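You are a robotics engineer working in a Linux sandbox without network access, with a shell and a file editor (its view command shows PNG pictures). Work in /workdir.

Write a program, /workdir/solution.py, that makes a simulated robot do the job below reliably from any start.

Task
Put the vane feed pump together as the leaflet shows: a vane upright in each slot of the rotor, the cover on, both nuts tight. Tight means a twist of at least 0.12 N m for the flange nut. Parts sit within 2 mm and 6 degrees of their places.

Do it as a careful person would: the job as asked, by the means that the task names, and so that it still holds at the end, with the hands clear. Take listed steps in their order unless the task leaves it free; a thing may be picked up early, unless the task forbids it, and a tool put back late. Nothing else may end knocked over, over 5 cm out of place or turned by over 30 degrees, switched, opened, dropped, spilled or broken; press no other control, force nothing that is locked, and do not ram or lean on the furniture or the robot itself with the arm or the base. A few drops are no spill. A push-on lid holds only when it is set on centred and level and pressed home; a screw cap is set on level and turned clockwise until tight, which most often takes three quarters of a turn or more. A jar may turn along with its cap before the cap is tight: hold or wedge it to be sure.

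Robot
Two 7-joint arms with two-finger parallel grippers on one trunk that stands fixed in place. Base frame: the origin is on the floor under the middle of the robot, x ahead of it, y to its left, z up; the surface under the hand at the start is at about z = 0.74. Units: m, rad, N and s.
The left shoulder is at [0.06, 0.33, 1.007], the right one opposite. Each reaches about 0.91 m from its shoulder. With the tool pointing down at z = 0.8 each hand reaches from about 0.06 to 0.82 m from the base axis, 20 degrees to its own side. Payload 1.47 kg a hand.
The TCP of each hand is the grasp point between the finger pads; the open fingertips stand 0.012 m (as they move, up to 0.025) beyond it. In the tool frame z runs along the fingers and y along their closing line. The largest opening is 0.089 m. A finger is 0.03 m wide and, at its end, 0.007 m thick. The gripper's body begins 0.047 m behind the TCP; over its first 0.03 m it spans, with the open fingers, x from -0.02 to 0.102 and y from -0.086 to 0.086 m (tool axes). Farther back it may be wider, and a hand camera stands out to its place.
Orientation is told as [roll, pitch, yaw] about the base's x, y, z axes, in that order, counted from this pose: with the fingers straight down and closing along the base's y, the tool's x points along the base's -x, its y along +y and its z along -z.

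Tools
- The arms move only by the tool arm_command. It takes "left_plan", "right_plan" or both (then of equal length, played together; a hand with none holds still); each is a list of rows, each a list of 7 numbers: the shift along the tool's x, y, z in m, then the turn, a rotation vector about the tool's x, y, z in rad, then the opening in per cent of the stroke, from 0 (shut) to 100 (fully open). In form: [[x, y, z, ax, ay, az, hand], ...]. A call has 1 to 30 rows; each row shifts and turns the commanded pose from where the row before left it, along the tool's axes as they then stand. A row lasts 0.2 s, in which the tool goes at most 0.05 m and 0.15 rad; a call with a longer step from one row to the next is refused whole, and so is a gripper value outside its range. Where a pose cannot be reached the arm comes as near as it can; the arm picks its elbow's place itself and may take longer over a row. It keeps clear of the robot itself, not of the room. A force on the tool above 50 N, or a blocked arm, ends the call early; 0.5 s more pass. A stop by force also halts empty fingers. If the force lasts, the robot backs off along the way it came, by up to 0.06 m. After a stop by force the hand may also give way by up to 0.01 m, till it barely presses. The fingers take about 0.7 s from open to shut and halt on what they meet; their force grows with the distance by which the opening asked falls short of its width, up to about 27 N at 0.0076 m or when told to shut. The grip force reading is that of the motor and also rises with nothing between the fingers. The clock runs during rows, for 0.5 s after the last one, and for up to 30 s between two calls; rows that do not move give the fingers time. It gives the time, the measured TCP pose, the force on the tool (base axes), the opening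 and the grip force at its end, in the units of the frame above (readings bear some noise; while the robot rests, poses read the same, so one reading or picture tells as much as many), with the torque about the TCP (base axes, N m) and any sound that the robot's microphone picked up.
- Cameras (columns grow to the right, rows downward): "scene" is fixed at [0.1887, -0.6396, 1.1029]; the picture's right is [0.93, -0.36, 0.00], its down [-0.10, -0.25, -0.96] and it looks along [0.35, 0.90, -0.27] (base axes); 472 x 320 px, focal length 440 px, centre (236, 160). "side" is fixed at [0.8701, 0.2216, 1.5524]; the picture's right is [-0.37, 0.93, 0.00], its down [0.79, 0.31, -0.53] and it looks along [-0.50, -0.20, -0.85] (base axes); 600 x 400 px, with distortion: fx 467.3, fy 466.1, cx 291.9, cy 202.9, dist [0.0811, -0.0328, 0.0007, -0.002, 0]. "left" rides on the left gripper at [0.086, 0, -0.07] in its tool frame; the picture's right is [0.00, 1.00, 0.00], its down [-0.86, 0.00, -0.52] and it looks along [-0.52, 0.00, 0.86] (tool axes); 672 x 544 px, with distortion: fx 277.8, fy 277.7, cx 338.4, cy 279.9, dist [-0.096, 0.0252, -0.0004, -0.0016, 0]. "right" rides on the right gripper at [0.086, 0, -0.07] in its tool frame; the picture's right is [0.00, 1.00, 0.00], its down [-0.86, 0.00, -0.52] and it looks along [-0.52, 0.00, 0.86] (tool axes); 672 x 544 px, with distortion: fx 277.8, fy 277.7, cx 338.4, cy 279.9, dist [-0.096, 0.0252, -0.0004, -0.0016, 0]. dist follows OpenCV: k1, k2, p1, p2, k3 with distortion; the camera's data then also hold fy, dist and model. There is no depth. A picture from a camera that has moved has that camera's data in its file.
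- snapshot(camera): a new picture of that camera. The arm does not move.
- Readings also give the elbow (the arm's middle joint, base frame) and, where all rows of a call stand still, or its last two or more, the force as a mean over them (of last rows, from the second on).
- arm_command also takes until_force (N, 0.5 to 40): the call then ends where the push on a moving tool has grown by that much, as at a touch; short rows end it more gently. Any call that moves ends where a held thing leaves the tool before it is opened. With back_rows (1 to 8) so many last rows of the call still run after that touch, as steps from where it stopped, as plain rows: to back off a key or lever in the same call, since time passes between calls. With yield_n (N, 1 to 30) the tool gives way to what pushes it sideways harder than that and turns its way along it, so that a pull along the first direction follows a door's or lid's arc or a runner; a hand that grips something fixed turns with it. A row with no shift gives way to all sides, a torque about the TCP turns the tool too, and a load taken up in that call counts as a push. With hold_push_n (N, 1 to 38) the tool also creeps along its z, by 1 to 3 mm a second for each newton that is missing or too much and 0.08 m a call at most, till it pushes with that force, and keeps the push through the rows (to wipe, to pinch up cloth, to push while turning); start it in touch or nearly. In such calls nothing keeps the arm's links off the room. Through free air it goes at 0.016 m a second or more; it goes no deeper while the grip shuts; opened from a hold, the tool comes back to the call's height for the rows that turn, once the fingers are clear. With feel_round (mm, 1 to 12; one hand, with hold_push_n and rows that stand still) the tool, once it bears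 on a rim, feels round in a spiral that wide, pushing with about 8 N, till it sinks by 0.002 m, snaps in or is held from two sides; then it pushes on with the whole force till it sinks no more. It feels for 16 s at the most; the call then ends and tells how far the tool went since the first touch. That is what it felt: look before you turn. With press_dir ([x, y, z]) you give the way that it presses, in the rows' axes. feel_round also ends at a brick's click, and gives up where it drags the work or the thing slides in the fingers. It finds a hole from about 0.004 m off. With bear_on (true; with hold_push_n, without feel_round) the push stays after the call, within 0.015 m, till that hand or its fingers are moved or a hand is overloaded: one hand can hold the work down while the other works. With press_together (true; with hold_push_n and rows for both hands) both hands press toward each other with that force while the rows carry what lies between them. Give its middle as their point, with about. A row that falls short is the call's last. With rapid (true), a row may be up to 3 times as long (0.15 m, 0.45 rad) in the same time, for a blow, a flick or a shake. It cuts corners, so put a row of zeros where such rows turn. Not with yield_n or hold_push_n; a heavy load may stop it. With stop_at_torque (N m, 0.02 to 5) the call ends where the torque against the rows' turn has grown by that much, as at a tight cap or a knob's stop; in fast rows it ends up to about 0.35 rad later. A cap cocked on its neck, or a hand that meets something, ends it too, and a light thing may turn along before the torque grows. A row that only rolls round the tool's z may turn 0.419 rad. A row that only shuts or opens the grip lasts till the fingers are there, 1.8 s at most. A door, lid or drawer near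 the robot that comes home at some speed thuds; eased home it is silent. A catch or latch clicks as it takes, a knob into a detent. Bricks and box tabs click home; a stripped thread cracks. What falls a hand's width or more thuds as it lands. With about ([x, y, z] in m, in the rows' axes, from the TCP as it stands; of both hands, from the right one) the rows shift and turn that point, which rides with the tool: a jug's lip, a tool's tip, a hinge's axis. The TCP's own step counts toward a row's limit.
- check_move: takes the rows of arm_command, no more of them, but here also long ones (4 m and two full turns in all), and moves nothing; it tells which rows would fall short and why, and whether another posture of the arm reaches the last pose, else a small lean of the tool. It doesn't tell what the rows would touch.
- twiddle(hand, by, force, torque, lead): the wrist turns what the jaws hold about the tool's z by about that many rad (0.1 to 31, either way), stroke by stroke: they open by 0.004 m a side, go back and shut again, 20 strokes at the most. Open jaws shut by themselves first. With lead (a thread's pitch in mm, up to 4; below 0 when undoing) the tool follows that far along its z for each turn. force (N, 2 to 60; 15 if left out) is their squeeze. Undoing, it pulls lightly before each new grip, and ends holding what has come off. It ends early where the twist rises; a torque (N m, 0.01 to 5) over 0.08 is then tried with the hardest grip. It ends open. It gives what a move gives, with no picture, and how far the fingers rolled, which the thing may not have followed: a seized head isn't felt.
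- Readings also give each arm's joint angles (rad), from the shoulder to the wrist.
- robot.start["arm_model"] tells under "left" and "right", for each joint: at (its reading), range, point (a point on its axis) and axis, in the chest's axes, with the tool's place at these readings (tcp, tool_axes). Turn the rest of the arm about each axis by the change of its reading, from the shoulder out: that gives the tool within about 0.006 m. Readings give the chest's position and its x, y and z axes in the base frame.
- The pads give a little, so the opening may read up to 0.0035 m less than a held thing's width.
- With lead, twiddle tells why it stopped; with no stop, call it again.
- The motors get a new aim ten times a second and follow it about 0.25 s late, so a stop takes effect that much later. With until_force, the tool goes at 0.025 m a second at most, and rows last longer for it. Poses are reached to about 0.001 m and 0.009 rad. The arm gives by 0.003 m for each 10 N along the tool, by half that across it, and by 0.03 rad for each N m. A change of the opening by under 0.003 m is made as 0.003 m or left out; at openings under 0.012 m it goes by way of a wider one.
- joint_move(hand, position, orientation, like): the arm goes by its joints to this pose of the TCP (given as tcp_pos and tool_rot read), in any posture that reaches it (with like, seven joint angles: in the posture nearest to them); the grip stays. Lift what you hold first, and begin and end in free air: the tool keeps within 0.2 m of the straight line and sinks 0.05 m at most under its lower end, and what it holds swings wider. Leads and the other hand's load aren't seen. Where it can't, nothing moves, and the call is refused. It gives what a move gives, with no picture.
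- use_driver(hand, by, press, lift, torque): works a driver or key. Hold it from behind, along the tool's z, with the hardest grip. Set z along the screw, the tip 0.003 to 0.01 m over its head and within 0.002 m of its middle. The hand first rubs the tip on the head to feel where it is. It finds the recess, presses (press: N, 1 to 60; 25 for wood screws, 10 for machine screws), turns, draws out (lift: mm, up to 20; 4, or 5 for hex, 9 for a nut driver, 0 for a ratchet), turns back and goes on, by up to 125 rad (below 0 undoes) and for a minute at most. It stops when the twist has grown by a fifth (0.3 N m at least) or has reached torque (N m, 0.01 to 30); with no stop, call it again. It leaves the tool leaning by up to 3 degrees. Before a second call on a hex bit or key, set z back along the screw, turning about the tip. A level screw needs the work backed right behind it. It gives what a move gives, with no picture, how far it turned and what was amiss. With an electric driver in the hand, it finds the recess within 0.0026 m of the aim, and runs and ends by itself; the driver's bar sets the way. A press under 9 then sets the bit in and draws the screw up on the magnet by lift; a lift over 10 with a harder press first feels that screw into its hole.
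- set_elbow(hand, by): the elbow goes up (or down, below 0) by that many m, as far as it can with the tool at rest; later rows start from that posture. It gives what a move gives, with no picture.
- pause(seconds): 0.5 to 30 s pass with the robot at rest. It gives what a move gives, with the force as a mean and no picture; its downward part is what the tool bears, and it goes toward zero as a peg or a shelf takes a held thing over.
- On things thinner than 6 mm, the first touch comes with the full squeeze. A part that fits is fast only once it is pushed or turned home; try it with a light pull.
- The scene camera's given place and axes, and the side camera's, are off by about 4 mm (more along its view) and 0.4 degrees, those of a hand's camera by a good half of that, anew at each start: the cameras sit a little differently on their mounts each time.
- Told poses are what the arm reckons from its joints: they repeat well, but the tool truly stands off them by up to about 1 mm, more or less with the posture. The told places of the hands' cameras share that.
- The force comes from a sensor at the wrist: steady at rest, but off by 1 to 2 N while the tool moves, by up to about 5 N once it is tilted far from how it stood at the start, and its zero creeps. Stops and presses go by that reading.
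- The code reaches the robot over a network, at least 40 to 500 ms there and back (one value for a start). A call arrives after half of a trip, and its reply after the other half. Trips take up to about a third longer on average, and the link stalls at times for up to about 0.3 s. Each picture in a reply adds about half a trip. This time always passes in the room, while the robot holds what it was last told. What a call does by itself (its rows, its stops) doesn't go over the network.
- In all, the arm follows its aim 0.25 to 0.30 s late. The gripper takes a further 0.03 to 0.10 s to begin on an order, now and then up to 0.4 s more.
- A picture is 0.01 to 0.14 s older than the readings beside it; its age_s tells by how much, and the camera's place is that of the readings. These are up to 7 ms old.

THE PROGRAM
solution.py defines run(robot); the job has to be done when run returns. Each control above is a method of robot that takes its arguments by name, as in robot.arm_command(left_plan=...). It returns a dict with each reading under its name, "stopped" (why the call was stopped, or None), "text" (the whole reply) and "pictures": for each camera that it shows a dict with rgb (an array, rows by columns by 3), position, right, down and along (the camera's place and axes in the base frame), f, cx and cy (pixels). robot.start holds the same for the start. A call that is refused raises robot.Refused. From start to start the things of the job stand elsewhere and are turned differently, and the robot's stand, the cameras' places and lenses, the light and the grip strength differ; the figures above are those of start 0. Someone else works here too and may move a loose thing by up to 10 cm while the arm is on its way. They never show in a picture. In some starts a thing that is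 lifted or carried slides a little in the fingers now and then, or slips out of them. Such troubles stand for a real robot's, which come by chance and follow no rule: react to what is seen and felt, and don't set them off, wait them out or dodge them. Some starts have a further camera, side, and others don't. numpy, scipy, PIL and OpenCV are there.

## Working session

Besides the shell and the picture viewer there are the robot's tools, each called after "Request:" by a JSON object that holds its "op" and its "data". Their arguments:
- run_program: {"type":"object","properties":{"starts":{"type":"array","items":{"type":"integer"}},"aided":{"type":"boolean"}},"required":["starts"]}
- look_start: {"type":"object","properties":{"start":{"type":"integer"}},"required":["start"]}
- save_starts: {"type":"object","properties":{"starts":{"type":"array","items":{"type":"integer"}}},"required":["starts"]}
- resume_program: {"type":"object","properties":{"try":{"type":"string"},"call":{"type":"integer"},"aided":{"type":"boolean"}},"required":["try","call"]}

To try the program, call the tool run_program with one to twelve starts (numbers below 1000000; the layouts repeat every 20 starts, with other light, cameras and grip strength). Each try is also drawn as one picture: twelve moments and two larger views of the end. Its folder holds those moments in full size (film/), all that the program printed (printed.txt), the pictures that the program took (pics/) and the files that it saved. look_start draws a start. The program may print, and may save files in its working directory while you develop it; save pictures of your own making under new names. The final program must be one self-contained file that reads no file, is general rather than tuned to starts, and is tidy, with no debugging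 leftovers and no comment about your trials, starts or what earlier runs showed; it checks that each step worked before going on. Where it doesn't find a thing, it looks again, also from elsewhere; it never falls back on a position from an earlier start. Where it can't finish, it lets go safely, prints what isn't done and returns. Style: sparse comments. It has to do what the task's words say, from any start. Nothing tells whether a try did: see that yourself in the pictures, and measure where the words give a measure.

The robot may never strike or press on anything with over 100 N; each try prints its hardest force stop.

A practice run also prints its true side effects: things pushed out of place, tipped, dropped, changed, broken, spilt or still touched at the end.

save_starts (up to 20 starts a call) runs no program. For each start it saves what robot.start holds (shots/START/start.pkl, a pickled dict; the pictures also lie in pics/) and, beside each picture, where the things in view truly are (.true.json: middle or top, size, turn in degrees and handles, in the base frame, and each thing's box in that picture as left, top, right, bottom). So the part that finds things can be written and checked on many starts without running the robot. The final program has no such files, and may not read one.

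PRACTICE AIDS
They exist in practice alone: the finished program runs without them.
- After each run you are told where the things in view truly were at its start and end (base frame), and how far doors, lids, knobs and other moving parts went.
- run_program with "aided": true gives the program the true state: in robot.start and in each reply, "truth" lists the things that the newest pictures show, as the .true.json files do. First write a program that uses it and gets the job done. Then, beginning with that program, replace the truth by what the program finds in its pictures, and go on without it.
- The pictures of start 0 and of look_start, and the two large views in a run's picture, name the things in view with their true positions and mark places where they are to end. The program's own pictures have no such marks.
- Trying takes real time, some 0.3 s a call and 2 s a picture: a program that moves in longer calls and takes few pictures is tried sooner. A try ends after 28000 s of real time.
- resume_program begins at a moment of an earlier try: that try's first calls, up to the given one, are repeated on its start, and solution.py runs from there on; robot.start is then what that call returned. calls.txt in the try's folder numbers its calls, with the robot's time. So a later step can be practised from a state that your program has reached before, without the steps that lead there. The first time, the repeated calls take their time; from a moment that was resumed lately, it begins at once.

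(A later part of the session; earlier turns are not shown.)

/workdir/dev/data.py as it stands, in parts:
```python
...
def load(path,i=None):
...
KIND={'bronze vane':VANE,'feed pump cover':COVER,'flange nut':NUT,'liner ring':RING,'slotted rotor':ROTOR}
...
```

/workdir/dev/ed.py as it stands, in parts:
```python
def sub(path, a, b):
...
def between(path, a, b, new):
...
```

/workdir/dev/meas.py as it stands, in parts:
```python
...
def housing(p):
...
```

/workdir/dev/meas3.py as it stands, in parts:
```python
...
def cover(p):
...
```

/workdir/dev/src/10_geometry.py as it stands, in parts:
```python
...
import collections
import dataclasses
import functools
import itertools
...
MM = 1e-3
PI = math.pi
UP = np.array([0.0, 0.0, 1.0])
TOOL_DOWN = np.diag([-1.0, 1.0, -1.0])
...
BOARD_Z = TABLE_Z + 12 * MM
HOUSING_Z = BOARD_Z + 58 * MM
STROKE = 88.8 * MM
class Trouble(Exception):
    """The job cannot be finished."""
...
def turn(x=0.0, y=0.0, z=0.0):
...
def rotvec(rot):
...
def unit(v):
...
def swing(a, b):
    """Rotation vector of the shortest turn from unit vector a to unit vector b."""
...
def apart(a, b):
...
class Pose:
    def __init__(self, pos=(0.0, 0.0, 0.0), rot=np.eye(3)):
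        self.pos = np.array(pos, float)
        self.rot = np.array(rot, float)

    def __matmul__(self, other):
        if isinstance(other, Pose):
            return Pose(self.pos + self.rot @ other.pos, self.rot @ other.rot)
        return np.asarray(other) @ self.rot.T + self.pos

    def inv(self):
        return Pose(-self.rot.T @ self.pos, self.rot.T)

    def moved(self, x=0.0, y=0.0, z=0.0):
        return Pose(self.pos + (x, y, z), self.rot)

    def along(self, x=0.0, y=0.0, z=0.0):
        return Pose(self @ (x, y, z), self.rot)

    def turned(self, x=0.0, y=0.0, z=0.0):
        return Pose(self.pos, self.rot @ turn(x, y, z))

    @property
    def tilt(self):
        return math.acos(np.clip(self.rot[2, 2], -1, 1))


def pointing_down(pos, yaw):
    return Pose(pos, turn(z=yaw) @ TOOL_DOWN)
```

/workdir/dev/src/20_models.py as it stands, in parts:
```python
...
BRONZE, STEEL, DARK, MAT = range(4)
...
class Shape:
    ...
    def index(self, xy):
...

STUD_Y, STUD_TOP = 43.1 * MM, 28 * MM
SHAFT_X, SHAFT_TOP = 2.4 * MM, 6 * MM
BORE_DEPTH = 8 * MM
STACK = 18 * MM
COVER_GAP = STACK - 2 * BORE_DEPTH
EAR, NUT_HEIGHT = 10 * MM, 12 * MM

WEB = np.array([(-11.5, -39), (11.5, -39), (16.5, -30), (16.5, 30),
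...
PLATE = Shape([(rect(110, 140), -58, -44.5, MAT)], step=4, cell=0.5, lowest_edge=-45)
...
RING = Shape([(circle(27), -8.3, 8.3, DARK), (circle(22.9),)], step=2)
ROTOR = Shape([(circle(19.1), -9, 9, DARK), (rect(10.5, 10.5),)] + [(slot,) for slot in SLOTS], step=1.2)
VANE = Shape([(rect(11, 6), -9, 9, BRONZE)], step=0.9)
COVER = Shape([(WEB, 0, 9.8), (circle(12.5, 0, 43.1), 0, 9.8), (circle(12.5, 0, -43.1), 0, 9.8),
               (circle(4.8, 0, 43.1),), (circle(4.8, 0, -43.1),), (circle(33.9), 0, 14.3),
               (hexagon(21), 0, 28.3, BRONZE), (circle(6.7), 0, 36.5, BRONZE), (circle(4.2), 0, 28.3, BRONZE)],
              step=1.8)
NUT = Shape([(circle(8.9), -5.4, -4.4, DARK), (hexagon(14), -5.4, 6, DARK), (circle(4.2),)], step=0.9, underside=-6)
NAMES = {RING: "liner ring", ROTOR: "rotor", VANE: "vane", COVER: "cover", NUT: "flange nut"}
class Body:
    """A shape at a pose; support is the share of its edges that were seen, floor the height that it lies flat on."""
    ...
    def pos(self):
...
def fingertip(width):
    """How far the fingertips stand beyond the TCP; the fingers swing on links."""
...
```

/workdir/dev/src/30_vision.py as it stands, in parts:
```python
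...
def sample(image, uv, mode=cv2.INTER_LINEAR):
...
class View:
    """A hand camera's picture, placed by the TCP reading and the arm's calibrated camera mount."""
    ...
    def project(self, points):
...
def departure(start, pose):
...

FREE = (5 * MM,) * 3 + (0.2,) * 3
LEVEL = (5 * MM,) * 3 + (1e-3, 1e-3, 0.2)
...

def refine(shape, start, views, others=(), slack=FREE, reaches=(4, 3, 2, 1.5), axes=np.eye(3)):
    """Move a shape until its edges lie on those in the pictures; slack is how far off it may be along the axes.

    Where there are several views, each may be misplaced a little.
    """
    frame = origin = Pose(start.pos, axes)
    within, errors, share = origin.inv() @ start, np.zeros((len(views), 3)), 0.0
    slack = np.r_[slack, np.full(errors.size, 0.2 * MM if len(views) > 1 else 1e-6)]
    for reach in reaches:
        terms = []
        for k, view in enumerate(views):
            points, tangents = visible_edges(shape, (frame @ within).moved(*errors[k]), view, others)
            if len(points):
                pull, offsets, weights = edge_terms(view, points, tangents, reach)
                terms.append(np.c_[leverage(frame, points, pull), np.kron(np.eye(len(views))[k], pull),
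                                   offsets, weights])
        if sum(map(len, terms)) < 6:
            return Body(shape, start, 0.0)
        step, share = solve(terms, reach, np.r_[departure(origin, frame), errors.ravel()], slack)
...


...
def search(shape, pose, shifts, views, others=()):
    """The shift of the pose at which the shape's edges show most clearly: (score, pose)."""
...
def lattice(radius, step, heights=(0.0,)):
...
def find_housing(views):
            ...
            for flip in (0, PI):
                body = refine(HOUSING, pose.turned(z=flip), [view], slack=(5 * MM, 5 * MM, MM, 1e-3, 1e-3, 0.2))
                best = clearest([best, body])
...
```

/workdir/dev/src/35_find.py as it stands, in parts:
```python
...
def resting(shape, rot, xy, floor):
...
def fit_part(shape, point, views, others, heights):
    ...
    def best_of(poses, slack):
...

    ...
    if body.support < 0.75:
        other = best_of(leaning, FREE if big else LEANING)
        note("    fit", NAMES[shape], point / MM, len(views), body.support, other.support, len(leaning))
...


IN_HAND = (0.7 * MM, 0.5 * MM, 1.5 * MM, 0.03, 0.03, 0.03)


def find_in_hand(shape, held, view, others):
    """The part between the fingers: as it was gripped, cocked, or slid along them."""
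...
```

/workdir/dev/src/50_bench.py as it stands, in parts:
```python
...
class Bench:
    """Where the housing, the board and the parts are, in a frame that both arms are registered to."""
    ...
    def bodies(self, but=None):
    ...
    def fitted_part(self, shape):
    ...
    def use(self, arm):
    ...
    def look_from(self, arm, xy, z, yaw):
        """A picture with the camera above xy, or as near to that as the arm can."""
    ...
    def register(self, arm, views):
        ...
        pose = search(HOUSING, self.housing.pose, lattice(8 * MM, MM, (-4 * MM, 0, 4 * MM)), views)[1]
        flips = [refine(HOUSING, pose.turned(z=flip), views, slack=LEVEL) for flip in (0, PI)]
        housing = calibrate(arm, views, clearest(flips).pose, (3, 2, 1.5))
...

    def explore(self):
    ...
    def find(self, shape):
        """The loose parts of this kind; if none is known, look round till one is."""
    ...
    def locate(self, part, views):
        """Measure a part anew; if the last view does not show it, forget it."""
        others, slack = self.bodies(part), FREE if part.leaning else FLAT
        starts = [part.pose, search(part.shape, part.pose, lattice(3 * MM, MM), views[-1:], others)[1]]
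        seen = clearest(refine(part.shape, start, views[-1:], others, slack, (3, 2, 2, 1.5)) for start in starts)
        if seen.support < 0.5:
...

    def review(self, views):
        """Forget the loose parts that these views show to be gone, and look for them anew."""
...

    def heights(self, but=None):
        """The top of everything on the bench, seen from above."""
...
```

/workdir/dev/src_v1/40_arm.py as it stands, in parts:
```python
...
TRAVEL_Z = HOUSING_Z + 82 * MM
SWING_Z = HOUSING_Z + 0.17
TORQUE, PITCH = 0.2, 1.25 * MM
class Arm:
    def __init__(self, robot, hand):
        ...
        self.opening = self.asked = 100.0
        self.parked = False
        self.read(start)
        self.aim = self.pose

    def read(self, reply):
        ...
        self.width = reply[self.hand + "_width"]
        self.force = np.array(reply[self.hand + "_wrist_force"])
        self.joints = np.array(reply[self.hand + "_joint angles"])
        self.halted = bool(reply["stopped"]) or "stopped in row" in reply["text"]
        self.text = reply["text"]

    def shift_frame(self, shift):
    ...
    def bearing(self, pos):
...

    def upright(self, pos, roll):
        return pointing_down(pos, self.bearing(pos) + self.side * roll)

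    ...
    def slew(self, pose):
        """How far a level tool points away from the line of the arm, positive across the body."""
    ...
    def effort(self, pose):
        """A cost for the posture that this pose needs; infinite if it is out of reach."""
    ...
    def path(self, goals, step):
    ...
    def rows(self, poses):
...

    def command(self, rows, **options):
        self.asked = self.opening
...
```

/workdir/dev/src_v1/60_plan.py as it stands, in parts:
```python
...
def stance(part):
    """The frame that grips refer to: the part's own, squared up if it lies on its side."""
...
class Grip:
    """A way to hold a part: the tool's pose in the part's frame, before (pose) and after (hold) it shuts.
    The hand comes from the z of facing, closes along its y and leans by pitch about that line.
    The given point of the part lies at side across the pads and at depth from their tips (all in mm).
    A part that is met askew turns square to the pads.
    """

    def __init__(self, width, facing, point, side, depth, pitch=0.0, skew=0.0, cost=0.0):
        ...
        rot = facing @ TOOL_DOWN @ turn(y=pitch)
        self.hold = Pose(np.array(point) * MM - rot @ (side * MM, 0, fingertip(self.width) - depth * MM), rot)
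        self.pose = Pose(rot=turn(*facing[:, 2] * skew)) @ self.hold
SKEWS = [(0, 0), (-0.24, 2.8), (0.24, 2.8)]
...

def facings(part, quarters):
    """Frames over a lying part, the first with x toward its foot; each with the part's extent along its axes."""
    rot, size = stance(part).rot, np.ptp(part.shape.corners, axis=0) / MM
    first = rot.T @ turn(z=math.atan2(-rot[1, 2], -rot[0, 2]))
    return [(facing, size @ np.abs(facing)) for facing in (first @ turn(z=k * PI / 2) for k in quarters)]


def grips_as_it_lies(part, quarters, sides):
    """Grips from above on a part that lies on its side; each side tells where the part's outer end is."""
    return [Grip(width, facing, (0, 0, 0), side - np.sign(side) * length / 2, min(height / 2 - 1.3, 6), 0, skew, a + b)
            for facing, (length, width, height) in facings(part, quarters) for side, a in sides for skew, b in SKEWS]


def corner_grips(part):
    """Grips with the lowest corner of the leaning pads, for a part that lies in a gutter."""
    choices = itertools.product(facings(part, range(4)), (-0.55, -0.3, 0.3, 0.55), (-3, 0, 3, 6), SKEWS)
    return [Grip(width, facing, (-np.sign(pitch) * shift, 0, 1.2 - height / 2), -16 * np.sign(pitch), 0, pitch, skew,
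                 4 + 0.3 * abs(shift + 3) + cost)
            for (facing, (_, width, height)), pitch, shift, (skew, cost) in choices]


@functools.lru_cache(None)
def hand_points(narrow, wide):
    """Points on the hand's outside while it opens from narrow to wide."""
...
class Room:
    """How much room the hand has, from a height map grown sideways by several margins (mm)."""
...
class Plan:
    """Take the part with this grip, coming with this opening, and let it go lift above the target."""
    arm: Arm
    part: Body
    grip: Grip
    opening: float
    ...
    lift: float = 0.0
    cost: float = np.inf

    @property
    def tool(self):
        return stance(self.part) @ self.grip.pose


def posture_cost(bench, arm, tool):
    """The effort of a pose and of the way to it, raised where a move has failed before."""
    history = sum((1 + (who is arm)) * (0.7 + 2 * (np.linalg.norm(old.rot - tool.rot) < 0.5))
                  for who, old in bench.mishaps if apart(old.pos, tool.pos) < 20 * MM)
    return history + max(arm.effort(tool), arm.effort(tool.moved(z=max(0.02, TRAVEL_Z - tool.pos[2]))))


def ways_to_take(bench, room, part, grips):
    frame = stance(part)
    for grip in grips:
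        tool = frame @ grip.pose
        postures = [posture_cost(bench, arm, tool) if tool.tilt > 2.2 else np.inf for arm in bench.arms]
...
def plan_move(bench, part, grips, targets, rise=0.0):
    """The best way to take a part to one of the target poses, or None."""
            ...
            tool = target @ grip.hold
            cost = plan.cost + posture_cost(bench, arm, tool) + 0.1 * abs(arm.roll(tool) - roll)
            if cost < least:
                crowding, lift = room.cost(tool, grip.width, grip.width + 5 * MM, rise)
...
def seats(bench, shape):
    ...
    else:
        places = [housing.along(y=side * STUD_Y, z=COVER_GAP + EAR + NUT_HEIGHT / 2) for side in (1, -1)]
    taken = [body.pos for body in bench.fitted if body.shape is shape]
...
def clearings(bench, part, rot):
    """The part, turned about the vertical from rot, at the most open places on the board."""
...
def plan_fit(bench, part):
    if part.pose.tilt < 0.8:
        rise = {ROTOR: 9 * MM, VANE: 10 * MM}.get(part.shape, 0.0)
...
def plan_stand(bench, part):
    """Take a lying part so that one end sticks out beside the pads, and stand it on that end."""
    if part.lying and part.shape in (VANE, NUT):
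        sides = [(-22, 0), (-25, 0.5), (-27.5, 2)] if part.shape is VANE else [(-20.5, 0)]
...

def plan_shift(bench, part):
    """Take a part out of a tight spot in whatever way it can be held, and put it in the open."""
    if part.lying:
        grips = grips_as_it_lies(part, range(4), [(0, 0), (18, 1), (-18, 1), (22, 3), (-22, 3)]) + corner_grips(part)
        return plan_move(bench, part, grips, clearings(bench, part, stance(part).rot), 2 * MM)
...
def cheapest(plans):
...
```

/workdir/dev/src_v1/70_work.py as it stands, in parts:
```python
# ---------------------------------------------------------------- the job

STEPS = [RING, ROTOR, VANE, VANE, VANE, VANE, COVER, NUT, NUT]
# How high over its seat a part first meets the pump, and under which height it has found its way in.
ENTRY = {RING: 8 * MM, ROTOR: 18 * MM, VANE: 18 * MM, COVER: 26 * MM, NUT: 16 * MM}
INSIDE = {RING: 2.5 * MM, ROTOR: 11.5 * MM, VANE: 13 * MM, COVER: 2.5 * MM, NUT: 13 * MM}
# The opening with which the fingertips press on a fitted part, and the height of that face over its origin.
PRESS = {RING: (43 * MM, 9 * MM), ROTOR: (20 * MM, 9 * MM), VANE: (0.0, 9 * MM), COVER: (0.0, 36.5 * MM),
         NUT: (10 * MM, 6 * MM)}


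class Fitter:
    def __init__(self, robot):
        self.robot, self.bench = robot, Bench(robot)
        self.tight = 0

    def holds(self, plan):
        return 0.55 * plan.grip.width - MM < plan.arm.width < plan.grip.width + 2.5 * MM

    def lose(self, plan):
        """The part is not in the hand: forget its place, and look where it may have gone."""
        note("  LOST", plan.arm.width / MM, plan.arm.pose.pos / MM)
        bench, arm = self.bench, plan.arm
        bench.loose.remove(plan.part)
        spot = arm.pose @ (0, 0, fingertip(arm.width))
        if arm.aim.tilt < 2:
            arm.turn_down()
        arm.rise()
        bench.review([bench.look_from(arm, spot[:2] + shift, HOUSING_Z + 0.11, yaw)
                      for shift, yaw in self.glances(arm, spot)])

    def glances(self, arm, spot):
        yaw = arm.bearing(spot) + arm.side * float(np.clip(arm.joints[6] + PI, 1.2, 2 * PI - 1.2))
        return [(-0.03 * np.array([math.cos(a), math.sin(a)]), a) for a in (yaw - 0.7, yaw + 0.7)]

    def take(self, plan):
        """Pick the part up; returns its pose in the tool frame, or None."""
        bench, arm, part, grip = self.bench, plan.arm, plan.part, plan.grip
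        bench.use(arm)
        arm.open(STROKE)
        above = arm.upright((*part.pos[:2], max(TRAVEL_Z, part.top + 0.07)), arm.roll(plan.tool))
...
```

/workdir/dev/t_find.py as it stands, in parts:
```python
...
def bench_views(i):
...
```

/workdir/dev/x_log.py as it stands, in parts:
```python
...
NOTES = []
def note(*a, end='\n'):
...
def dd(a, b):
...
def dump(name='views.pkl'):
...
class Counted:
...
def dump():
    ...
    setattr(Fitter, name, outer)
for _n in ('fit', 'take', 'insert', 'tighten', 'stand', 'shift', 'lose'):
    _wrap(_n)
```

```bash
cd /workdir/dev; python3 - <<'E'
from ed import sub, between
g='src/10_geometry.py'; v='src/30_vision.py'; f='src/35_find.py'; a='src/40_arm.py'; b='src/50_bench.py'; p='src/60_plan.py'
sub(g,'import dataclasses\n','import contextlib\nimport dataclasses\n')
between(v,'FREE = (5','def refine','''# How far off a pose may be, in x, y, z and about them.
LEVEL = (5 * MM, 5 * MM, 5 * MM, 1e-3, 1e-3, 0.2)
FLAT = (5 * MM, 5 * MM, MM, 1e-3, 1e-3, 0.2)
STANDING = (5 * MM, 5 * MM, 0.1 * MM, 1e-3, 1e-3, 0.2)
LEANING = (4 * MM, 4 * MM, 2 * MM, 0.15, 0.15, 0.2)
KNOWN = (MM, MM, 0.5 * MM, 0.03, 0.03, 0.05)
IN_SEAT = (0.3 * MM, 0.3 * MM, 0.1 * MM, 1e-3, 1e-3, 0.1)
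IN_HAND = (0.7 * MM, 0.5 * MM, 1.5 * MM, 0.03, 0.03, 0.03)


''')
sub(v,'def refine(shape, start, views, others=(), slack=FREE,','def refine(shape, start, views, others, slack,')
sub(f,'''IN_HAND = (0.7 * MM, 0.5 * MM, 1.5 * MM, 0.03, 0.03, 0.03)


''','')
sub(f,'[view], slack=(5 * MM, 5 * MM, MM, 1e-3, 1e-3, 0.2))','[view], (), FLAT)')
sub(f,'best_of(leaning, FREE if big else LEANING)','best_of(leaning, LEANING)')

sub(a,'''        self.parked = False
        self.read(start)''','''        self.parked, self.load = False, None
        self.read(start)''')
sub(a,'''        self.force = np.array(reply[self.hand + "_wrist_force"])
''','''        note("", end="") or setattr(self, "force", np.array(reply[self.hand + "_wrist_force"]))
''')
sub(a,'''        self.text = reply["text"]
''','')
sub(a,'''    def upright(self, pos, roll):''','''    @property
    def twist(self):
        """How far the first joint has wandered from the line of the arm."""
        return abs(self.joints[0] + self.side * self.bearing(self.pose.pos))

    def upright(self, pos, roll):''')
s=open(a).read(); s=s[:s.index('    def command(self, rows')]+'''    def command(self, poses, **options):
        self.asked = self.opening
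        self.read(self.robot.arm_command(**{self.hand + "_plan": self.rows(poses)}, **options))
        self.track(poses[-1])

    def track(self, aim):
        """Keep the notion of the commanded pose in step with the readings, and mind what is held."""
        off = aim.inv() @ self.pose
        self.aim = Pose(self.pose.pos if self.halted or np.linalg.norm(off.pos) > 2.5 * MM else aim.pos,
                        self.pose.rot if np.linalg.norm(rotvec(off.rot)) > 0.02 else aim.rot)
        if self.load and not self.holds(self.load):
            self.load = None
            raise Slip

    def holds(self, width):
        return 0.55 * width - MM < self.width < width + 2.5 * MM

    def at(self, pose):
        return np.abs(departure(pose, self.pose) * (1, 1, 1, 0.08, 0.08, 0.08)).max() < 5 * MM

    def move(self, *goals, step=0.04, rest=0, **options):
        """Go through the goals; False if the move was stopped on the way."""
        self.parked = False
        poses = self.path(goals, step)
        poses = [self.aim] * (self.opening != self.asked) + poses + [poses[-1]] * rest
        for i in range(0, len(poses) - 1, 30):
            self.command(poses[i:i + 31], **options)
            if self.halted:
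                return False
        return True

    def travel(self, goal):
        """Go to the goal by way of a height that clears the pump; True if the hand got there."""
        for again in (False, True):
            if goal.tilt > 2 and (again or (self.twist > 1.1 and not self.load)):
                self.straighten()
            height = TRAVEL_Z + 35 * MM * max(math.sin(p.tilt) for p in (self.aim, goal)) ** 2
            up, over = (Pose((*p.pos[:2], height), p.rot) if p.pos[2] < height - 8 * MM else p for p in (self.aim, goal))
            self.move(*[up] * (up is not self.aim), over, rest=2 * (over is goal), step=0.025 if self.load else 0.04)
            if self.at(over) and over is not goal and not self.move(goal, rest=2, step=0.01, until_force=12):
                note("  TRAVEL touched", self.pose.pos / MM, self.force)
                return False
            if self.at(goal):
                return True
            note("  TRAVEL short", self.hand, goal.pos / MM, dd(goal, self.pose), self.joints)
        return False

    def rise(self, ahead=0.0):
        """Go straight up to the travelling height, or ahead by so much once clear of the loose parts."""
        self.move(self.aim.moved(z=10 * MM), step=5 * MM)
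        top = Pose((*self.aim.pos[:2], max(self.aim.pos[2] + 20 * MM, TRAVEL_Z)), self.aim.rot)
        self.move(*[self.aim.moved(z=40 * MM)] * bool(ahead), top.moved(x=ahead))

    def creep(self, goal, force=5, step=3 * MM):
        """Go slowly to the goal or to a touch; False at a touch."""
        return self.move(goal, step=step, until_force=force)

    def descend(self, goal, height):
        """Come straight down on the goal, taking out at this height what the arm strays sideways."""
        if not self.creep(goal.moved(z=height + 3 * MM)):
            return False
        goal = goal.moved(*(goal.pos - self.pose.pos) * (0.8, 0.8, 0))
        return self.move(goal.moved(z=height), goal, step=3 * MM, until_force=5)

    def feel(self):
        self.command([self.aim] * 3, hold_push_n=10, feel_round=3)
        self.aim = Pose(self.pose.pos, self.aim.rot)

    def repose(self, pose, like):
        """Change over to the posture nearest to these joint angles, high above the bench."""
        angles = Rotation.from_matrix(pose.rot @ TOOL_DOWN).as_euler("xyz")
        try:
            self.read(self.robot.joint_move(hand=self.hand, position=(pose.pos - self.bias).tolist(),
                                            orientation=angles.tolist(), like=[float(q) for q in like]))
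        except self.robot.Refused:
            note("  REFUSED", self.hand, self.joints, np.array(like), str(__import__("sys").exc_info()[1])[:100])
            return False
        note("  repose", self.hand, self.joints, self.halted)
        self.track(self.pose)
        return not self.halted

    def turn_level(self, pose):
        """Bring the tool level above the pose, with the wrist on top so that the forearm stays high."""
        way, azimuth = np.sign(self.slew(pose)), -self.side * self.bearing(pose.pos)
        like = [azimuth + 0.3 * way, 1.0, -0.8 * way, 2.0, 2.3 * way, 1.95, -2.5 * way]
        high = Pose((*pose.pos[:2], SWING_Z), pose.rot)
        for roll in (PI, PI - way):
            if self.travel(self.upright(high.pos, roll)) and self.repose(high.turned(y=-0.05), like):
                return self.joints[5] > 0.3
            self.turn_down()
        return False

    def turn_down(self, roll=PI):
        """Bring the tool to point down, in the arm's plainest posture."""
        pose = self.upright((*self.aim.pos[:2], SWING_Z), roll)
        if abs(self.aim.pos[2] - SWING_Z) > 5 * MM:
            self.move(Pose(pose.pos, self.aim.rot))
        if not self.repose(pose, [-self.side * self.bearing(pose.pos), 0.2, 0.0, 1.7, 0.0, 1.4, roll - PI]):
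            self.move(pose)

    def straighten(self):
        """Untwist the arm, at the distance where its upper arm stands upright and the hand swings least."""
        note("  straighten", self.hand, self.joints)
        roll = float(np.clip(self.roll(self.aim, self.joints[6] + PI), 0.8, 2 * PI - 0.8))
        spot = self.shoulder[:2] + (0.36, -0.2 * self.side)
        self.move(Pose((*self.aim.pos[:2], max(self.aim.pos[2], SWING_Z)), self.aim.rot),
                  self.upright((*spot, SWING_Z), roll))
        self.turn_down(roll)

    def twiddle(self, by):
        """Turn the nut between the fingers; tells why that stopped, if it did."""
        reply = self.robot.twiddle(hand=self.hand, by=float(by), force=15, torque=TORQUE,
                                   lead=math.copysign(PITCH / MM, by))
        self.read(reply)
        self.open(self.width)
        self.aim, self.asked = self.pose, self.opening
        note("  twiddle", by, reply.get("fingers rolled"), reply.get("strokes"), reply["stopped"], self.force)
        return reply["stopped"] or ""

    def open(self, width):
        """Ask for this opening from the next move on."""
        self.opening, self.load = float(np.clip(100 * width / STROKE, 0, 100)), None

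    def grip(self, width):
        self.open(width)
        self.command([self.aim] * 3)

    def look(self):
        return View(self.robot.snapshot(camera=self.hand)["pictures"][self.hand], self)

    def park(self):
        if not self.parked:
            roll = float(np.clip(self.joints[6] + PI, 0.8, 2 * PI - 0.8))
            self.travel(self.upright(self.shoulder + (0.27, 0.03 * self.side, 0.03), roll))
            self.parked = True


'''; open(a,'w').write(s)

sub(b,'views, slack=LEVEL)','views, (), LEVEL)')
sub(b,'''        others, slack = self.bodies(part), FREE if part.leaning else FLAT
        starts = [part.pose, search(part.shape, part.pose, lattice(3 * MM, MM), views[-1:], others)[1]]
''','''        others, slack = self.bodies(part), LEANING if part.leaning else FLAT
        pose = part.pose if part.leaning else resting(part.shape, part.pose.rot, part.pos[:2], part.floor)
        starts = [pose, search(part.shape, pose, lattice(3 * MM, MM), views[-1:], others)[1]]
''')
sub(b,'ROUGH','KNOWN')

sub(p,'Pose(np.array(point) * MM - rot','Pose(facing @ point * MM - rot')
sub(p,'''    The given point of the part lies''','''    The given point of the part (along the axes of facing) lies''')
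sub(p,''' lies at side across the pads and at depth from their tips (all in mm).
    A part that is met askew turns square to the pads.
''',''' lies at side across the pads and at depth from
    their tips, all in mm. A part that is met askew turns square to the pads.
''')
between(p,'def facings','@functools.lru_cache','''def facings(part, quarters):
    """Frames over an overturned part, the first with x toward its foot; each with the part's extent along its axes."""
    rot = stance(part).rot
    first = rot.T @ turn(z=math.atan2(-rot[1, 2], -rot[0, 2]))
    frames = [first @ turn(z=k * PI / 2) for k in quarters]
    return [(facing, np.ptp(part.shape.corners @ facing, axis=0) / MM) for facing in frames]


def grips_as_it_lies(part, quarters, sides):
    """Grips from above on an overturned part; each side tells where the part's outer end is."""
    return [Grip(width, facing, (0, 0, 0), side - np.sign(side) * length / 2, min(height / 2 - 1.3, 6), 0, skew, a + b)
            for facing, (length, width, height) in facings(part, quarters) for side, a in sides for skew, b in SKEWS]


def corner_grips(part):
    """Grips with the lowest corner of the leaning pads, for a part that lies in a gutter."""
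    choices = itertools.product(facings(part, range(4)), (-0.55, -0.3, 0.3, 0.55), (-3, 0, 3, 6), SKEWS)
    return [Grip(width, facing, (np.sign(pitch) * shift, 0, 1.2 - height / 2), -16 * np.sign(pitch), 0, pitch, skew,
                 4 + 0.3 * abs(shift - 5) + cost)
            for (facing, (_, width, height)), pitch, shift, (skew, cost) in choices]


''')
sub(p,'''    """Take the part with this grip, coming with this opening, and let it go lift above the target."""''','''    """Take the part with this grip, coming with this opening, and let it go lift above the target.

    Once it is taken, held is the part's pose in the tool frame.
    """''')
sub(p,'''    cost: float = np.inf
''','''    cost: float = np.inf
    held: Pose = None
''')
sub(p,'''            cost = plan.cost + posture_cost(bench, arm, tool) + 0.1 * abs(arm.roll(tool) - roll)
''','''            way = 0.1 * abs(arm.roll(tool) - roll) + 2 * apart(target.pos, part.pos)
            cost = plan.cost + posture_cost(bench, arm, tool) + way
''')
sub(p,'places = [housing.along(y=side * STUD_Y, z=COVER_GAP + EAR + NUT_HEIGHT / 2) for side in (1, -1)]','places = [housing.along(y=side * STUD_Y, z=NUT_SEAT) for side in (1, -1)]')
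sub('src/20_models.py','EAR, NUT_HEIGHT = 10 * MM, 12 * MM\n','NUT_SEAT = COVER_GAP + 16 * MM\n')
sub('src/20_models.py','''STUD_Y, STUD_TOP = 43.1 * MM, 28 * MM
SHAFT_X, SHAFT_TOP = 2.4 * MM, 6 * MM
''','''STUD_Y, SHAFT_X = 43.1 * MM, 2.4 * MM
''')
sub(p,'if part.pose.tilt < 0.8:','if part.upright:')
sub(p,'if part.lying and part.shape in (VANE, NUT):','if part.lying and not part.leaning and part.shape in (VANE, NUT):')
sub(p,'''def plan_shift(bench, part):''','''def plan_tip(bench, part):
    """Take a part that is on its head or its rim with a leaning hand, and put it down leaning the other way."""
    if part.upright or (part.lying and part.shape in (VANE, NUT)):
        return None
    plans = []
    for (facing, (_, width, _)), way in itertools.product(facings(part, (0, 2) if part.lying else range(4)), (1, -1)):
        grips = [Grip(width, facing, (0, 0, 0), -way * side, depth, 0.5 * way, cost=cost)
                 for side, depth, cost in ((0, 6, 0), (8, 0, 3))]
        rot = stance(part).rot @ turn(*grips[0].hold.rot[:, 1] * -1.12 * way).T
        plans.append(plan_move(bench, part, grips, clearings(bench, part, rot), 10 * MM))
    return cheapest(plans)


def plan_shift(bench, part):''')
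sub(p,'''    if part.lying:
        grips = grips_as_it_lies(part, range(4)''','''    if not part.upright:
        grips = grips_as_it_lies(part, range(4)''')

open('src/70_work.py','w').write('''# ---------------------------------------------------------------- the job

STEPS = [RING, ROTOR, VANE, VANE, VANE, VANE, COVER, NUT, NUT]
# How high over its seat a part first meets the pump, and under which height it has found its way in.
ENTRY = {RING: 8 * MM, ROTOR: 18 * MM, VANE: 18 * MM, COVER: 26 * MM, NUT: 16 * MM}
INSIDE = {RING: 2.5 * MM, ROTOR: 11.5 * MM, VANE: 13 * MM, COVER: 2.5 * MM, NUT: 13 * MM}
# The opening with which the fingertips press on a fitted part, and the height of that face over its origin.
PRESS = {RING: (43 * MM, 9 * MM), ROTOR: (20 * MM, 9 * MM), VANE: (0.0, 9 * MM), COVER: (0.0, 36.5 * MM),
         NUT: (10 * MM, 6 * MM)}
FLUSH = 2 * MM


class Fitter:
    def __init__(self, robot):
        self.robot, self.bench = robot, Bench(robot)
        self.plan, self.tight = None, 0

    def look_for(self, plan):
        """Forget where the part was, and look for it from two sides of where the hand is."""
        bench, arm = self.bench, plan.arm
        bench.loose.remove(plan.part)
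        spot = arm.pose @ (0, 0, fingertip(arm.width))
        if arm.aim.tilt < 2:
            arm.turn_down()
        yaw = arm.bearing(spot) + arm.side * float(np.clip(arm.joints[6] + PI, 1.2, 2 * PI - 1.2))
        bench.review([bench.look_from(arm, (spot - turn(z=a) @ (0.03, 0, 0))[:2], HOUSING_Z + 0.11, a)
                      for a in (yaw - 0.7, yaw + 0.7)])

    def approach(self, plan):
        """Bring the open hand over the part, measuring it on the way; True if the plan still holds."""
        bench, arm, part = self.bench, plan.arm, plan.part
        bench.use(arm)
        arm.open(STROKE)
        above = arm.upright((*part.pos[:2], max(TRAVEL_Z, part.top + 0.07)), arm.roll(plan.tool))
        arm.travel(min((above.along(x=-x * MM) for x in (50, 25, 0)), key=lambda pose: arm.effort(pose) == np.inf))
        views = [arm.look()]
        if not bench.locate(part, views):
            return False
        bench.review(views)
        if not has_room(bench, plan):
            return False
        arm.open(plan.opening)
        if not arm.travel(plan.over(26 * MM)):
            bench.mishaps.append((arm, plan.tool))
            return False
        return bench.locate(part, views + [arm.look()]) and has_room(bench, plan)

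    def take(self, plan):
        """Pick the part up; True if it is in the hand."""
        arm, grip = plan.arm, plan.grip
        if not self.approach(plan):
            return False
        tool = plan.tool
        if arm.move(plan.over(8 * MM), step=0.01, rest=1, until_force=8):
            arm.creep(tool, force=4)
        note("  at part", dd(tool, arm.pose), arm.halted)
        if np.linalg.norm(arm.pose.pos - tool.pos) < (1.8 * MM if arm.halted else 3 * MM):
            arm.grip(0)
            note("  gripped", arm.width / MM, grip.width / MM, arm.force)
            if arm.holds(grip.width):
                plan.held, arm.load = grip.hold.inv().moved(*(tool.inv() @ arm.pose).pos * (-1, 0, -1)), grip.width
                arm.rise(ahead=max(self.bench.housing.pos[0] - 0.12 - plan.part.pos[0], 0))
                return True
            arm.grip(plan.opening)
        self.bench.mishaps.append((arm, tool))
        arm.rise()
        return False

    def set_down(self, plan):
        """Lower the part on its target till it touches, and let it go."""
        arm, tool = plan.arm, plan.target @ plan.held.inv()
        arm.travel(tool.moved(z=plan.lift + 15 * MM))
        if arm.creep(tool.moved(z=plan.lift + 3 * MM), force=4):
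            arm.creep(tool.moved(z=plan.lift - 3 * MM), force=3, step=MM)
        note("  set down", dd(tool, arm.pose), arm.halted, arm.force, arm.width / MM)
        arm.grip(arm.width + 5 * MM)
        arm.rise()

    def shift(self, plan):
        self.set_down(plan)
        self.look_for(plan)

    def put_back(self, plan):
        """Give the plan up, and set the part down in the open."""
        def cost(place):
            tool = place @ plan.held.inv()
            return plan.arm.effort(tool) + room.cost(tool, plan.grip.width, plan.opening, 5 * MM)[0]

        bench, part = self.bench, plan.part
        note("  PUT BACK")
        bench.mishaps.append((plan.arm, plan.target @ plan.held.inv()))
        if plan.arm.aim.tilt < 2:
            plan.arm.turn_down()
        room = Room(bench.heights(but=part))
        plan.target, plan.lift = min(clearings(bench, part, np.eye(3) if part.upright else stance(part).rot), key=cost), 0
        self.shift(plan)

    def stand(self, plan):
        part = plan.part
        if not plan.arm.turn_level(plan.target @ plan.held.inv()):
            return self.put_back(plan)
        self.set_down(plan)
        part.pose = plan.target if plan.target.tilt < 2 else plan.target.turned(x=PI)
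        part.floor = (part.pose @ part.shape.corners)[:, 2].min()
        plan.arm.turn_down()

    def sight(self, plan):
        """From one picture, measure the part in the hand; returns the target as this arm sees it."""
        bench, shape = self.bench, plan.part.shape
        view = plan.arm.look()
        part = find_in_hand(shape, plan.held, view, bench.fixed)
        plan.held = view.tool.inv() @ part.pose
        if shape is NUT:
            return plan.target
        change = bench.seen_change(bench.housing, Pose(), view, [part], STANDING)
        if shape is VANE:
            change = bench.seen_change(bench.fitted_part(ROTOR), change, view, [part], IN_SEAT)
        return change @ plan.target

    def enter(self, plan):
        """Lower the part from over its seat till it is well in; returns the seat as seen, or None."""
        arm, shape = plan.arm, plan.part.shape
        entry, bottom = ENTRY[shape], plan.lift or -1.5 * MM
        for attempt in range(4):
            target = self.sight(plan)
            tool = target @ plan.held.inv()
            arm.descend(tool.moved(z=bottom), entry + 2 * MM - bottom)
            note("  down", dd(tool, arm.pose), arm.halted, arm.force, arm.width / MM)
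            if attempt and arm.pose.pos[2] - tool.pos[2] > INSIDE[shape]:
                arm.feel()
                note("  felt", dd(tool, arm.pose))
            if arm.pose.pos[2] - tool.pos[2] < INSIDE[shape]:
                if shape is VANE:
                    inward = unit((self.bench.fitted_part(ROTOR).pos - plan.target.pos) * (1, 1, 0))
                    arm.creep(arm.aim.moved(*inward * 1.4 * MM), step=0.7 * MM)
                return target
            arm.move(Pose((*arm.aim.pos[:2], tool.pos[2] + entry + 10 * MM), arm.aim.rot), step=5 * MM, rest=2)
        return None

    def insert(self, plan):
        """Bring the part into its seat, let it slide home, press on it and see that it sits."""
        bench, arm, shape = self.bench, plan.arm, plan.part.shape
        target = None
        if arm.travel(plan.target.moved(z=ENTRY[shape] + 10 * MM) @ plan.held.inv()):
            try:
                target = self.enter(plan)
            except Slip:
                note("  SLIP over the seat")
                target = plan.target
        if target is None:
            return self.put_back(plan)
        arm.grip(arm.width + 5 * MM)
        arm.move(arm.aim.moved(z=22 * MM), step=8 * MM)
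        height = self.press(arm, shape, target)
        if shape is not NUT and FLUSH < height < 5 * MM:
            height = self.press(arm, shape, target, force=20)
        arm.rise()
        part = Body(shape, plan.target.moved(z=height if shape is NUT else 0))
        if not (-FLUSH < height < (INSIDE[NUT] if shape is NUT else FLUSH) and self.shows(arm, part)):
            note("  NOT SEATED")
            return self.look_for(plan)
        bench.loose.remove(plan.part)
        bench.fitted.append(part)

    def press(self, arm, shape, seat, force=8):
        """Press on a fitted part with the fingertips; returns how high over its seat it stands."""
        opening, face = PRESS[shape]
        tool = Pose(seat @ (0, 0, face + fingertip(opening)), turn(*swing(arm.aim.rot[:, 2], -UP)) @ arm.aim.rot)
        arm.open(opening)
        arm.move(Pose((*tool.pos[:2], arm.aim.pos[2]), tool.rot))
        if arm.aim.pos[2] < tool.pos[2] + 5 * MM or arm.creep(tool.moved(z=3 * MM), force):
            arm.creep(tool.moved(z=-0.75 * force * MM), force, step=1.5 * MM)
        note("  pressed", (arm.pose.pos[2] - tool.pos[2]) / MM, arm.halted, arm.force, arm.width / MM)
        return arm.pose.pos[2] - tool.pos[2]

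    def shows(self, arm, part):
        """Whether the part is to be seen in its seat, from where the hand is or from another side."""
        arm.open(STROKE)
        roll = arm.roll(arm.aim)
        for roll in (roll, roll + math.copysign(1.2, PI - roll)):
            arm.travel(arm.upright((*part.pos[:2], TRAVEL_Z + 10 * MM), roll).along(x=-25 * MM))
            view = arm.look()
            seen = refine(part.shape, part.pose, [view], self.bench.fixed, KNOWN)
            bronze = sample(view.colours, view.project(seen.pose @ [(0, 0, 9 * MM)]))[0, BRONZE]
            note("  check", dd(part.pose, seen.pose), seen.support, bronze)
            if seen.support > 0.42 and (part.shape is not VANE or bronze > 0.5):
                return True
        return False

    def choose(self, shape):
        """The next move toward having a part of this kind in the pump: its plan, and what to do once it is taken."""
        bench = self.bench
        parts = bench.find(shape)
        if not parts:
            raise Trouble(f"no {NAMES[shape]} is to be found")
        neighbours = [b for b in bench.loose if any(0 < apart(b.pos, p.pos) < b.shape.radius + 0.06 for p in parts)]
        for planner, action, movable in ((plan_fit, self.insert, parts), (plan_stand, self.stand, parts),
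                                         (plan_tip, self.shift, parts), (plan_shift, self.shift, parts),
                                         (plan_shift, self.shift, neighbours)):
            plan = cheapest(planner(bench, part) for part in movable)
            if plan:
                note(NAMES[plan.part.shape].upper(), planner.__name__, plan.arm.hand, plan.part.pos / MM, "tilt", round(math.degrees(plan.part.pose.tilt)), "cost", plan.cost, "grip", plan.grip.cost, "lift", plan.lift / MM)
                return plan, action
        raise Trouble(f"the {NAMES[shape]} cannot be gripped where it lies")

    def fit(self, shape):
        """Get one more part of this kind into the pump."""
        before = len(self.bench.fitted)
        for _ in range(20):
            self.plan, action = self.choose(shape)
            try:
                if self.take(self.plan):
                    action(self.plan)
            except Slip:
                note("  SLIP", self.plan.arm.pose.pos / MM)
                self.look_for(self.plan)
            if len(self.bench.fitted) > before:
                return
        raise Trouble(f"the {NAMES[shape]} does not go in")

    def tighten(self, nut):
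        """Run the nut down; True if it came tight and is felt to sit on the cover."""
        bench = self.bench
        seat = Pose((*nut.pos[:2], HOUSING_Z + NUT_SEAT))
        tools = [(arm, arm.upright(seat @ (0, 0, 1.2 * MM + fingertip(14 * MM)), PI)) for arm in bench.arms]
        arm, tool = min(tools, key=lambda choice: posture_cost(bench, *choice) + 0.7 * choice[0].parked)
        height, stop = max(nut.pos[2] - seat.pos[2], 0), ""
        note("TIGHTEN", arm.hand, height / MM)
        bench.use(arm)
        arm.open(23 * MM)
        if not (arm.travel(tool.moved(z=height + 20 * MM)) and arm.descend(tool.moved(z=height), 7 * MM)):
            bench.mishaps.append((arm, tool))
            return False
        for _ in range(10):
            stop = arm.twiddle(np.clip((height + 0.6 * MM) / PITCH * 2 * PI, 3, 16))
            height = max(arm.pose.pos[2] - tool.pos[2], 0)
            note("  height", dd(tool, arm.pose))
            if stop:
                break
            arm.move(Pose(tool.moved(z=height).pos, turn(*swing(arm.aim.rot[:, 2], -UP)) @ arm.aim.rot))
        if height > 1.5 * FLUSH:
            arm.twiddle(-PI)
            arm.grip(23 * MM)
        arm.move(arm.aim.moved(z=16 * MM), step=8 * MM)
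        height = self.press(arm, NUT, seat)
        nut.pose = seat.moved(z=height)
        arm.rise()
        return "torque" in stop and height < FLUSH

    def assemble(self):
        if not self.bench.fitted:
            self.bench.explore()
        for shape in STEPS[len(self.bench.fitted):]:
            self.fit(shape)
        # Twice round, since drawing the second nut down can ease the first.
        for _ in range(2):
            self.tight = sum(any(self.tighten(nut) for _ in range(3)) for nut in self.bench.fitted[-2:])
        if self.tight < 2:
            raise Trouble("a flange nut does not come tight")

    def undone(self):
        parts = [f"fit a {NAMES[shape]}" for shape in STEPS[len(self.bench.fitted):]]
        return ", ".join(parts + ["tighten a flange nut"] * (2 - self.tight))

    def withdraw(self):
        """Put down what is still held, and take both hands away."""
        with contextlib.suppress(Slip, self.robot.Refused):
            if self.plan and self.plan.arm.load:
                self.put_back(self.plan)
        for arm in self.bench.arms:
            with contextlib.suppress(Slip, self.robot.Refused):
                arm.park()


def run(robot):
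    fitter = Fitter(robot)
    try:
        fitter.assemble()
        print("The pump is assembled and both nuts are tight.")
    except Exception as reason:
        print(f"Stopped, as {reason}. Not done: {fitter.undone()}.")
    fitter.withdraw()
''')
sub(p,'''        return stance(self.part) @ self.grip.pose

''','''        return stance(self.part) @ self.grip.pose

    def over(self, height):
        """The tool on its way to the grip, with the fingertips this high over the part."""
        part, tool = self.part, self.tool
        up = part.pose.rot[:, 2] if part.upright else UP
        return tool.moved(*up * (part.top - (tool @ (0, 0, fingertip(self.grip.width)))[2])).moved(z=height)


def has_room(bench, plan):
    room = Room(bench.heights(but=plan.part))
    return plan.part in bench.loose and room.cost(plan.tool, plan.grip.width, plan.opening, MM)[0] < np.inf

''')
sub(b,'''    def heights(self, but=None):''','''    def seen_change(self, body, guess, view, held, slack):
        """The small shift with which this view shows a fixed body; the guess, if it does not show it well."""
        others = [other for other in self.fixed if other is not body and other.shape is not PLATE] + held
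        seen = refine(body.shape, guess @ body.pose, [view], others, slack, (3, 2, 2, 1.5))
        note("  seen", dd(guess @ body.pose, seen.pose), seen.support)
        return seen.pose @ body.pose.inv() if seen.support > 0.45 else guess

    def heights(self, but=None):''')
E
cat > x_run.py <<'E'
def run(robot):
    import traceback
    fitter = Fitter(Counted(robot))
    try:
        fitter.assemble()
        print('DONE', fitter.robot.calls)
    except Exception as e:
        note(traceback.format_exc())
        print('TROUBLE', repr(e), fitter.undone())
    try:
        fitter.withdraw()
    except Exception as e:
        note(traceback.format_exc())
        print('WITHDRAW', repr(e))
    text = ''.join(NOTES)
    print({w: text.count(w) for w in ('SLIP', 'DROP', 'not there', 'gone', 'plan_stand', 'plan_shift', 'plan_tip', 'felt', 'PUT BACK', 'NOT SEATED', 'straighten', 'REFUSED', 'TRAVEL') if w in text})
    dump()
E
sed -i "s/('fit', 'take', 'insert', 'tighten', 'stand', 'shift', 'lose')/('choose', 'take', 'insert', 'tighten', 'stand', 'shift', 'look_for')/" x_log.py
cat > t_plan2.py <<'E'
from t_find import *
F={}
for f in glob.glob('found_*.pkl'): F.update(pickle.load(open(f,'rb')))
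def bench_of(i):
    b,_=bench_views(i); b.loose=[Body(KIND[k],p,floor=z) for k,p,z in F[i]]; return b
if __name__=='__main__':
  b=bench_of(17); nut=[p for p in b.loose if p.shape is NUT and p.pos[1]<-0.14][0]
  def show(p):
    if not p: return print(None)
    t=p.tool; c=[t@(x*MM,0,fingertip(p.grip.width)) for x in (-16,16)]
    r=p.target@p.grip.hold; c2=[(r@(x*MM,0,fingertip(p.grip.width)))[2]/MM for x in (-16,16)]
    fin=p.target@stance(p.part).inv()@p.part.pose
    print(p.arm.hand,round(p.cost,1),p.grip.cost,round(p.grip.width/MM,1),'part',p.part.pos/MM,'corners',c[0]/MM,c[1]/MM,'lean',round(PI-t.tilt,2),round(PI-r.tilt,2),'tilt',round(math.degrees(p.part.pose.tilt)),round(math.degrees(fin.tilt)),'lift',round(p.lift/MM,1),np.array(c2))
  show(plan_shift(b,nut))
  for shape,rot in ((NUT,turn(x=PI)),(RING,turn(z=.4)@turn(x=PI/2)),(ROTOR,turn(z=2)@turn(x=PI/2))):
    p=Body(shape,resting(shape,rot,(0.44,-0.06),BOARD_Z),floor=BOARD_Z); b.loose.append(p); t0=time.time(); show(plan_tip(b,p)); print(time.time()-t0); b.loose.remove(p)
E
python3 build.py final; python3 t_plan2.py
```

```text
right 5.3 4.0 17.8 part [ 444.84 -150.15  748.05] corners [ 443.13 -172.95  760.5 ] [ 445.42 -142.47  751.05] lean 0.3 0.3 tilt 100 100 lift 0.0 [773.36 763.9 ]Traceback (most recent call last):
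  File "<stdin>", line 20, in <module>
  File "/workdir/dev/ed.py", line 4, in sub
    assert s.count(a)==1, (path, s.count(a), a)
           ^^^^^^^^^^^^^
AssertionError: ('/workdir/dev/src/35_find.py', 0, '[view], slack=(5 * MM, 5 * MM, MM, 1e-3, 1e-3, 0.2))')
Traceback (most recent call last):
  File "/workdir/dev/t_plan2.py", line 16, in <module>
    p=Body(shape,resting(shape,rot,(0.44,-0.06),BOARD_Z),floor=BOARD_Z); b.loose.append(p); t0=time.time(); show(plan_tip(b,p)); print(time.time()-t0); b.loose.remove(p)
                                                                                                                 ^^^^^^^^
NameError: name 'plan_tip' is not defined. Did you mean: 'plan_fit'?
```

```bash
ls -t /tmp/bash_jobs.$UID | head -3; for d in $(ls -t /tmp/bash_jobs.$UID | head -2); do ls -la /tmp/bash_jobs.$UID/$d; done; cat /workdir/dev/ed.py
```

```text
c94cec07cced
total 20
drwx------ 2 agent agent 4096 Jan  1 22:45 .
drwx------ 3 agent agent 4096 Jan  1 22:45 ..
-rw-r--r-- 1 agent agent    5 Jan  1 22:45 pid
-rw-r--r-- 1 agent agent    0 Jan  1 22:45 stderr
-rw-r--r-- 1 agent agent   13 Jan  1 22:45 stdout
-rw-r--r-- 1 agent agent  312 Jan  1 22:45 waiter
def sub(path, a, b):
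    path='/workdir/dev/'+path
    s=open(path).read()
    assert s.count(a)==1, (path, s.count(a), a)
    open(path,'w').write(s.replace(a,b))
def between(path, a, b, new):
    path='/workdir/dev/'+path
    s=open(path).read()
    i=s.index(a); j=s.index(b,i+1) if b else len(s)
    open(path,'w').write(s[:i]+new+s[j:])
```

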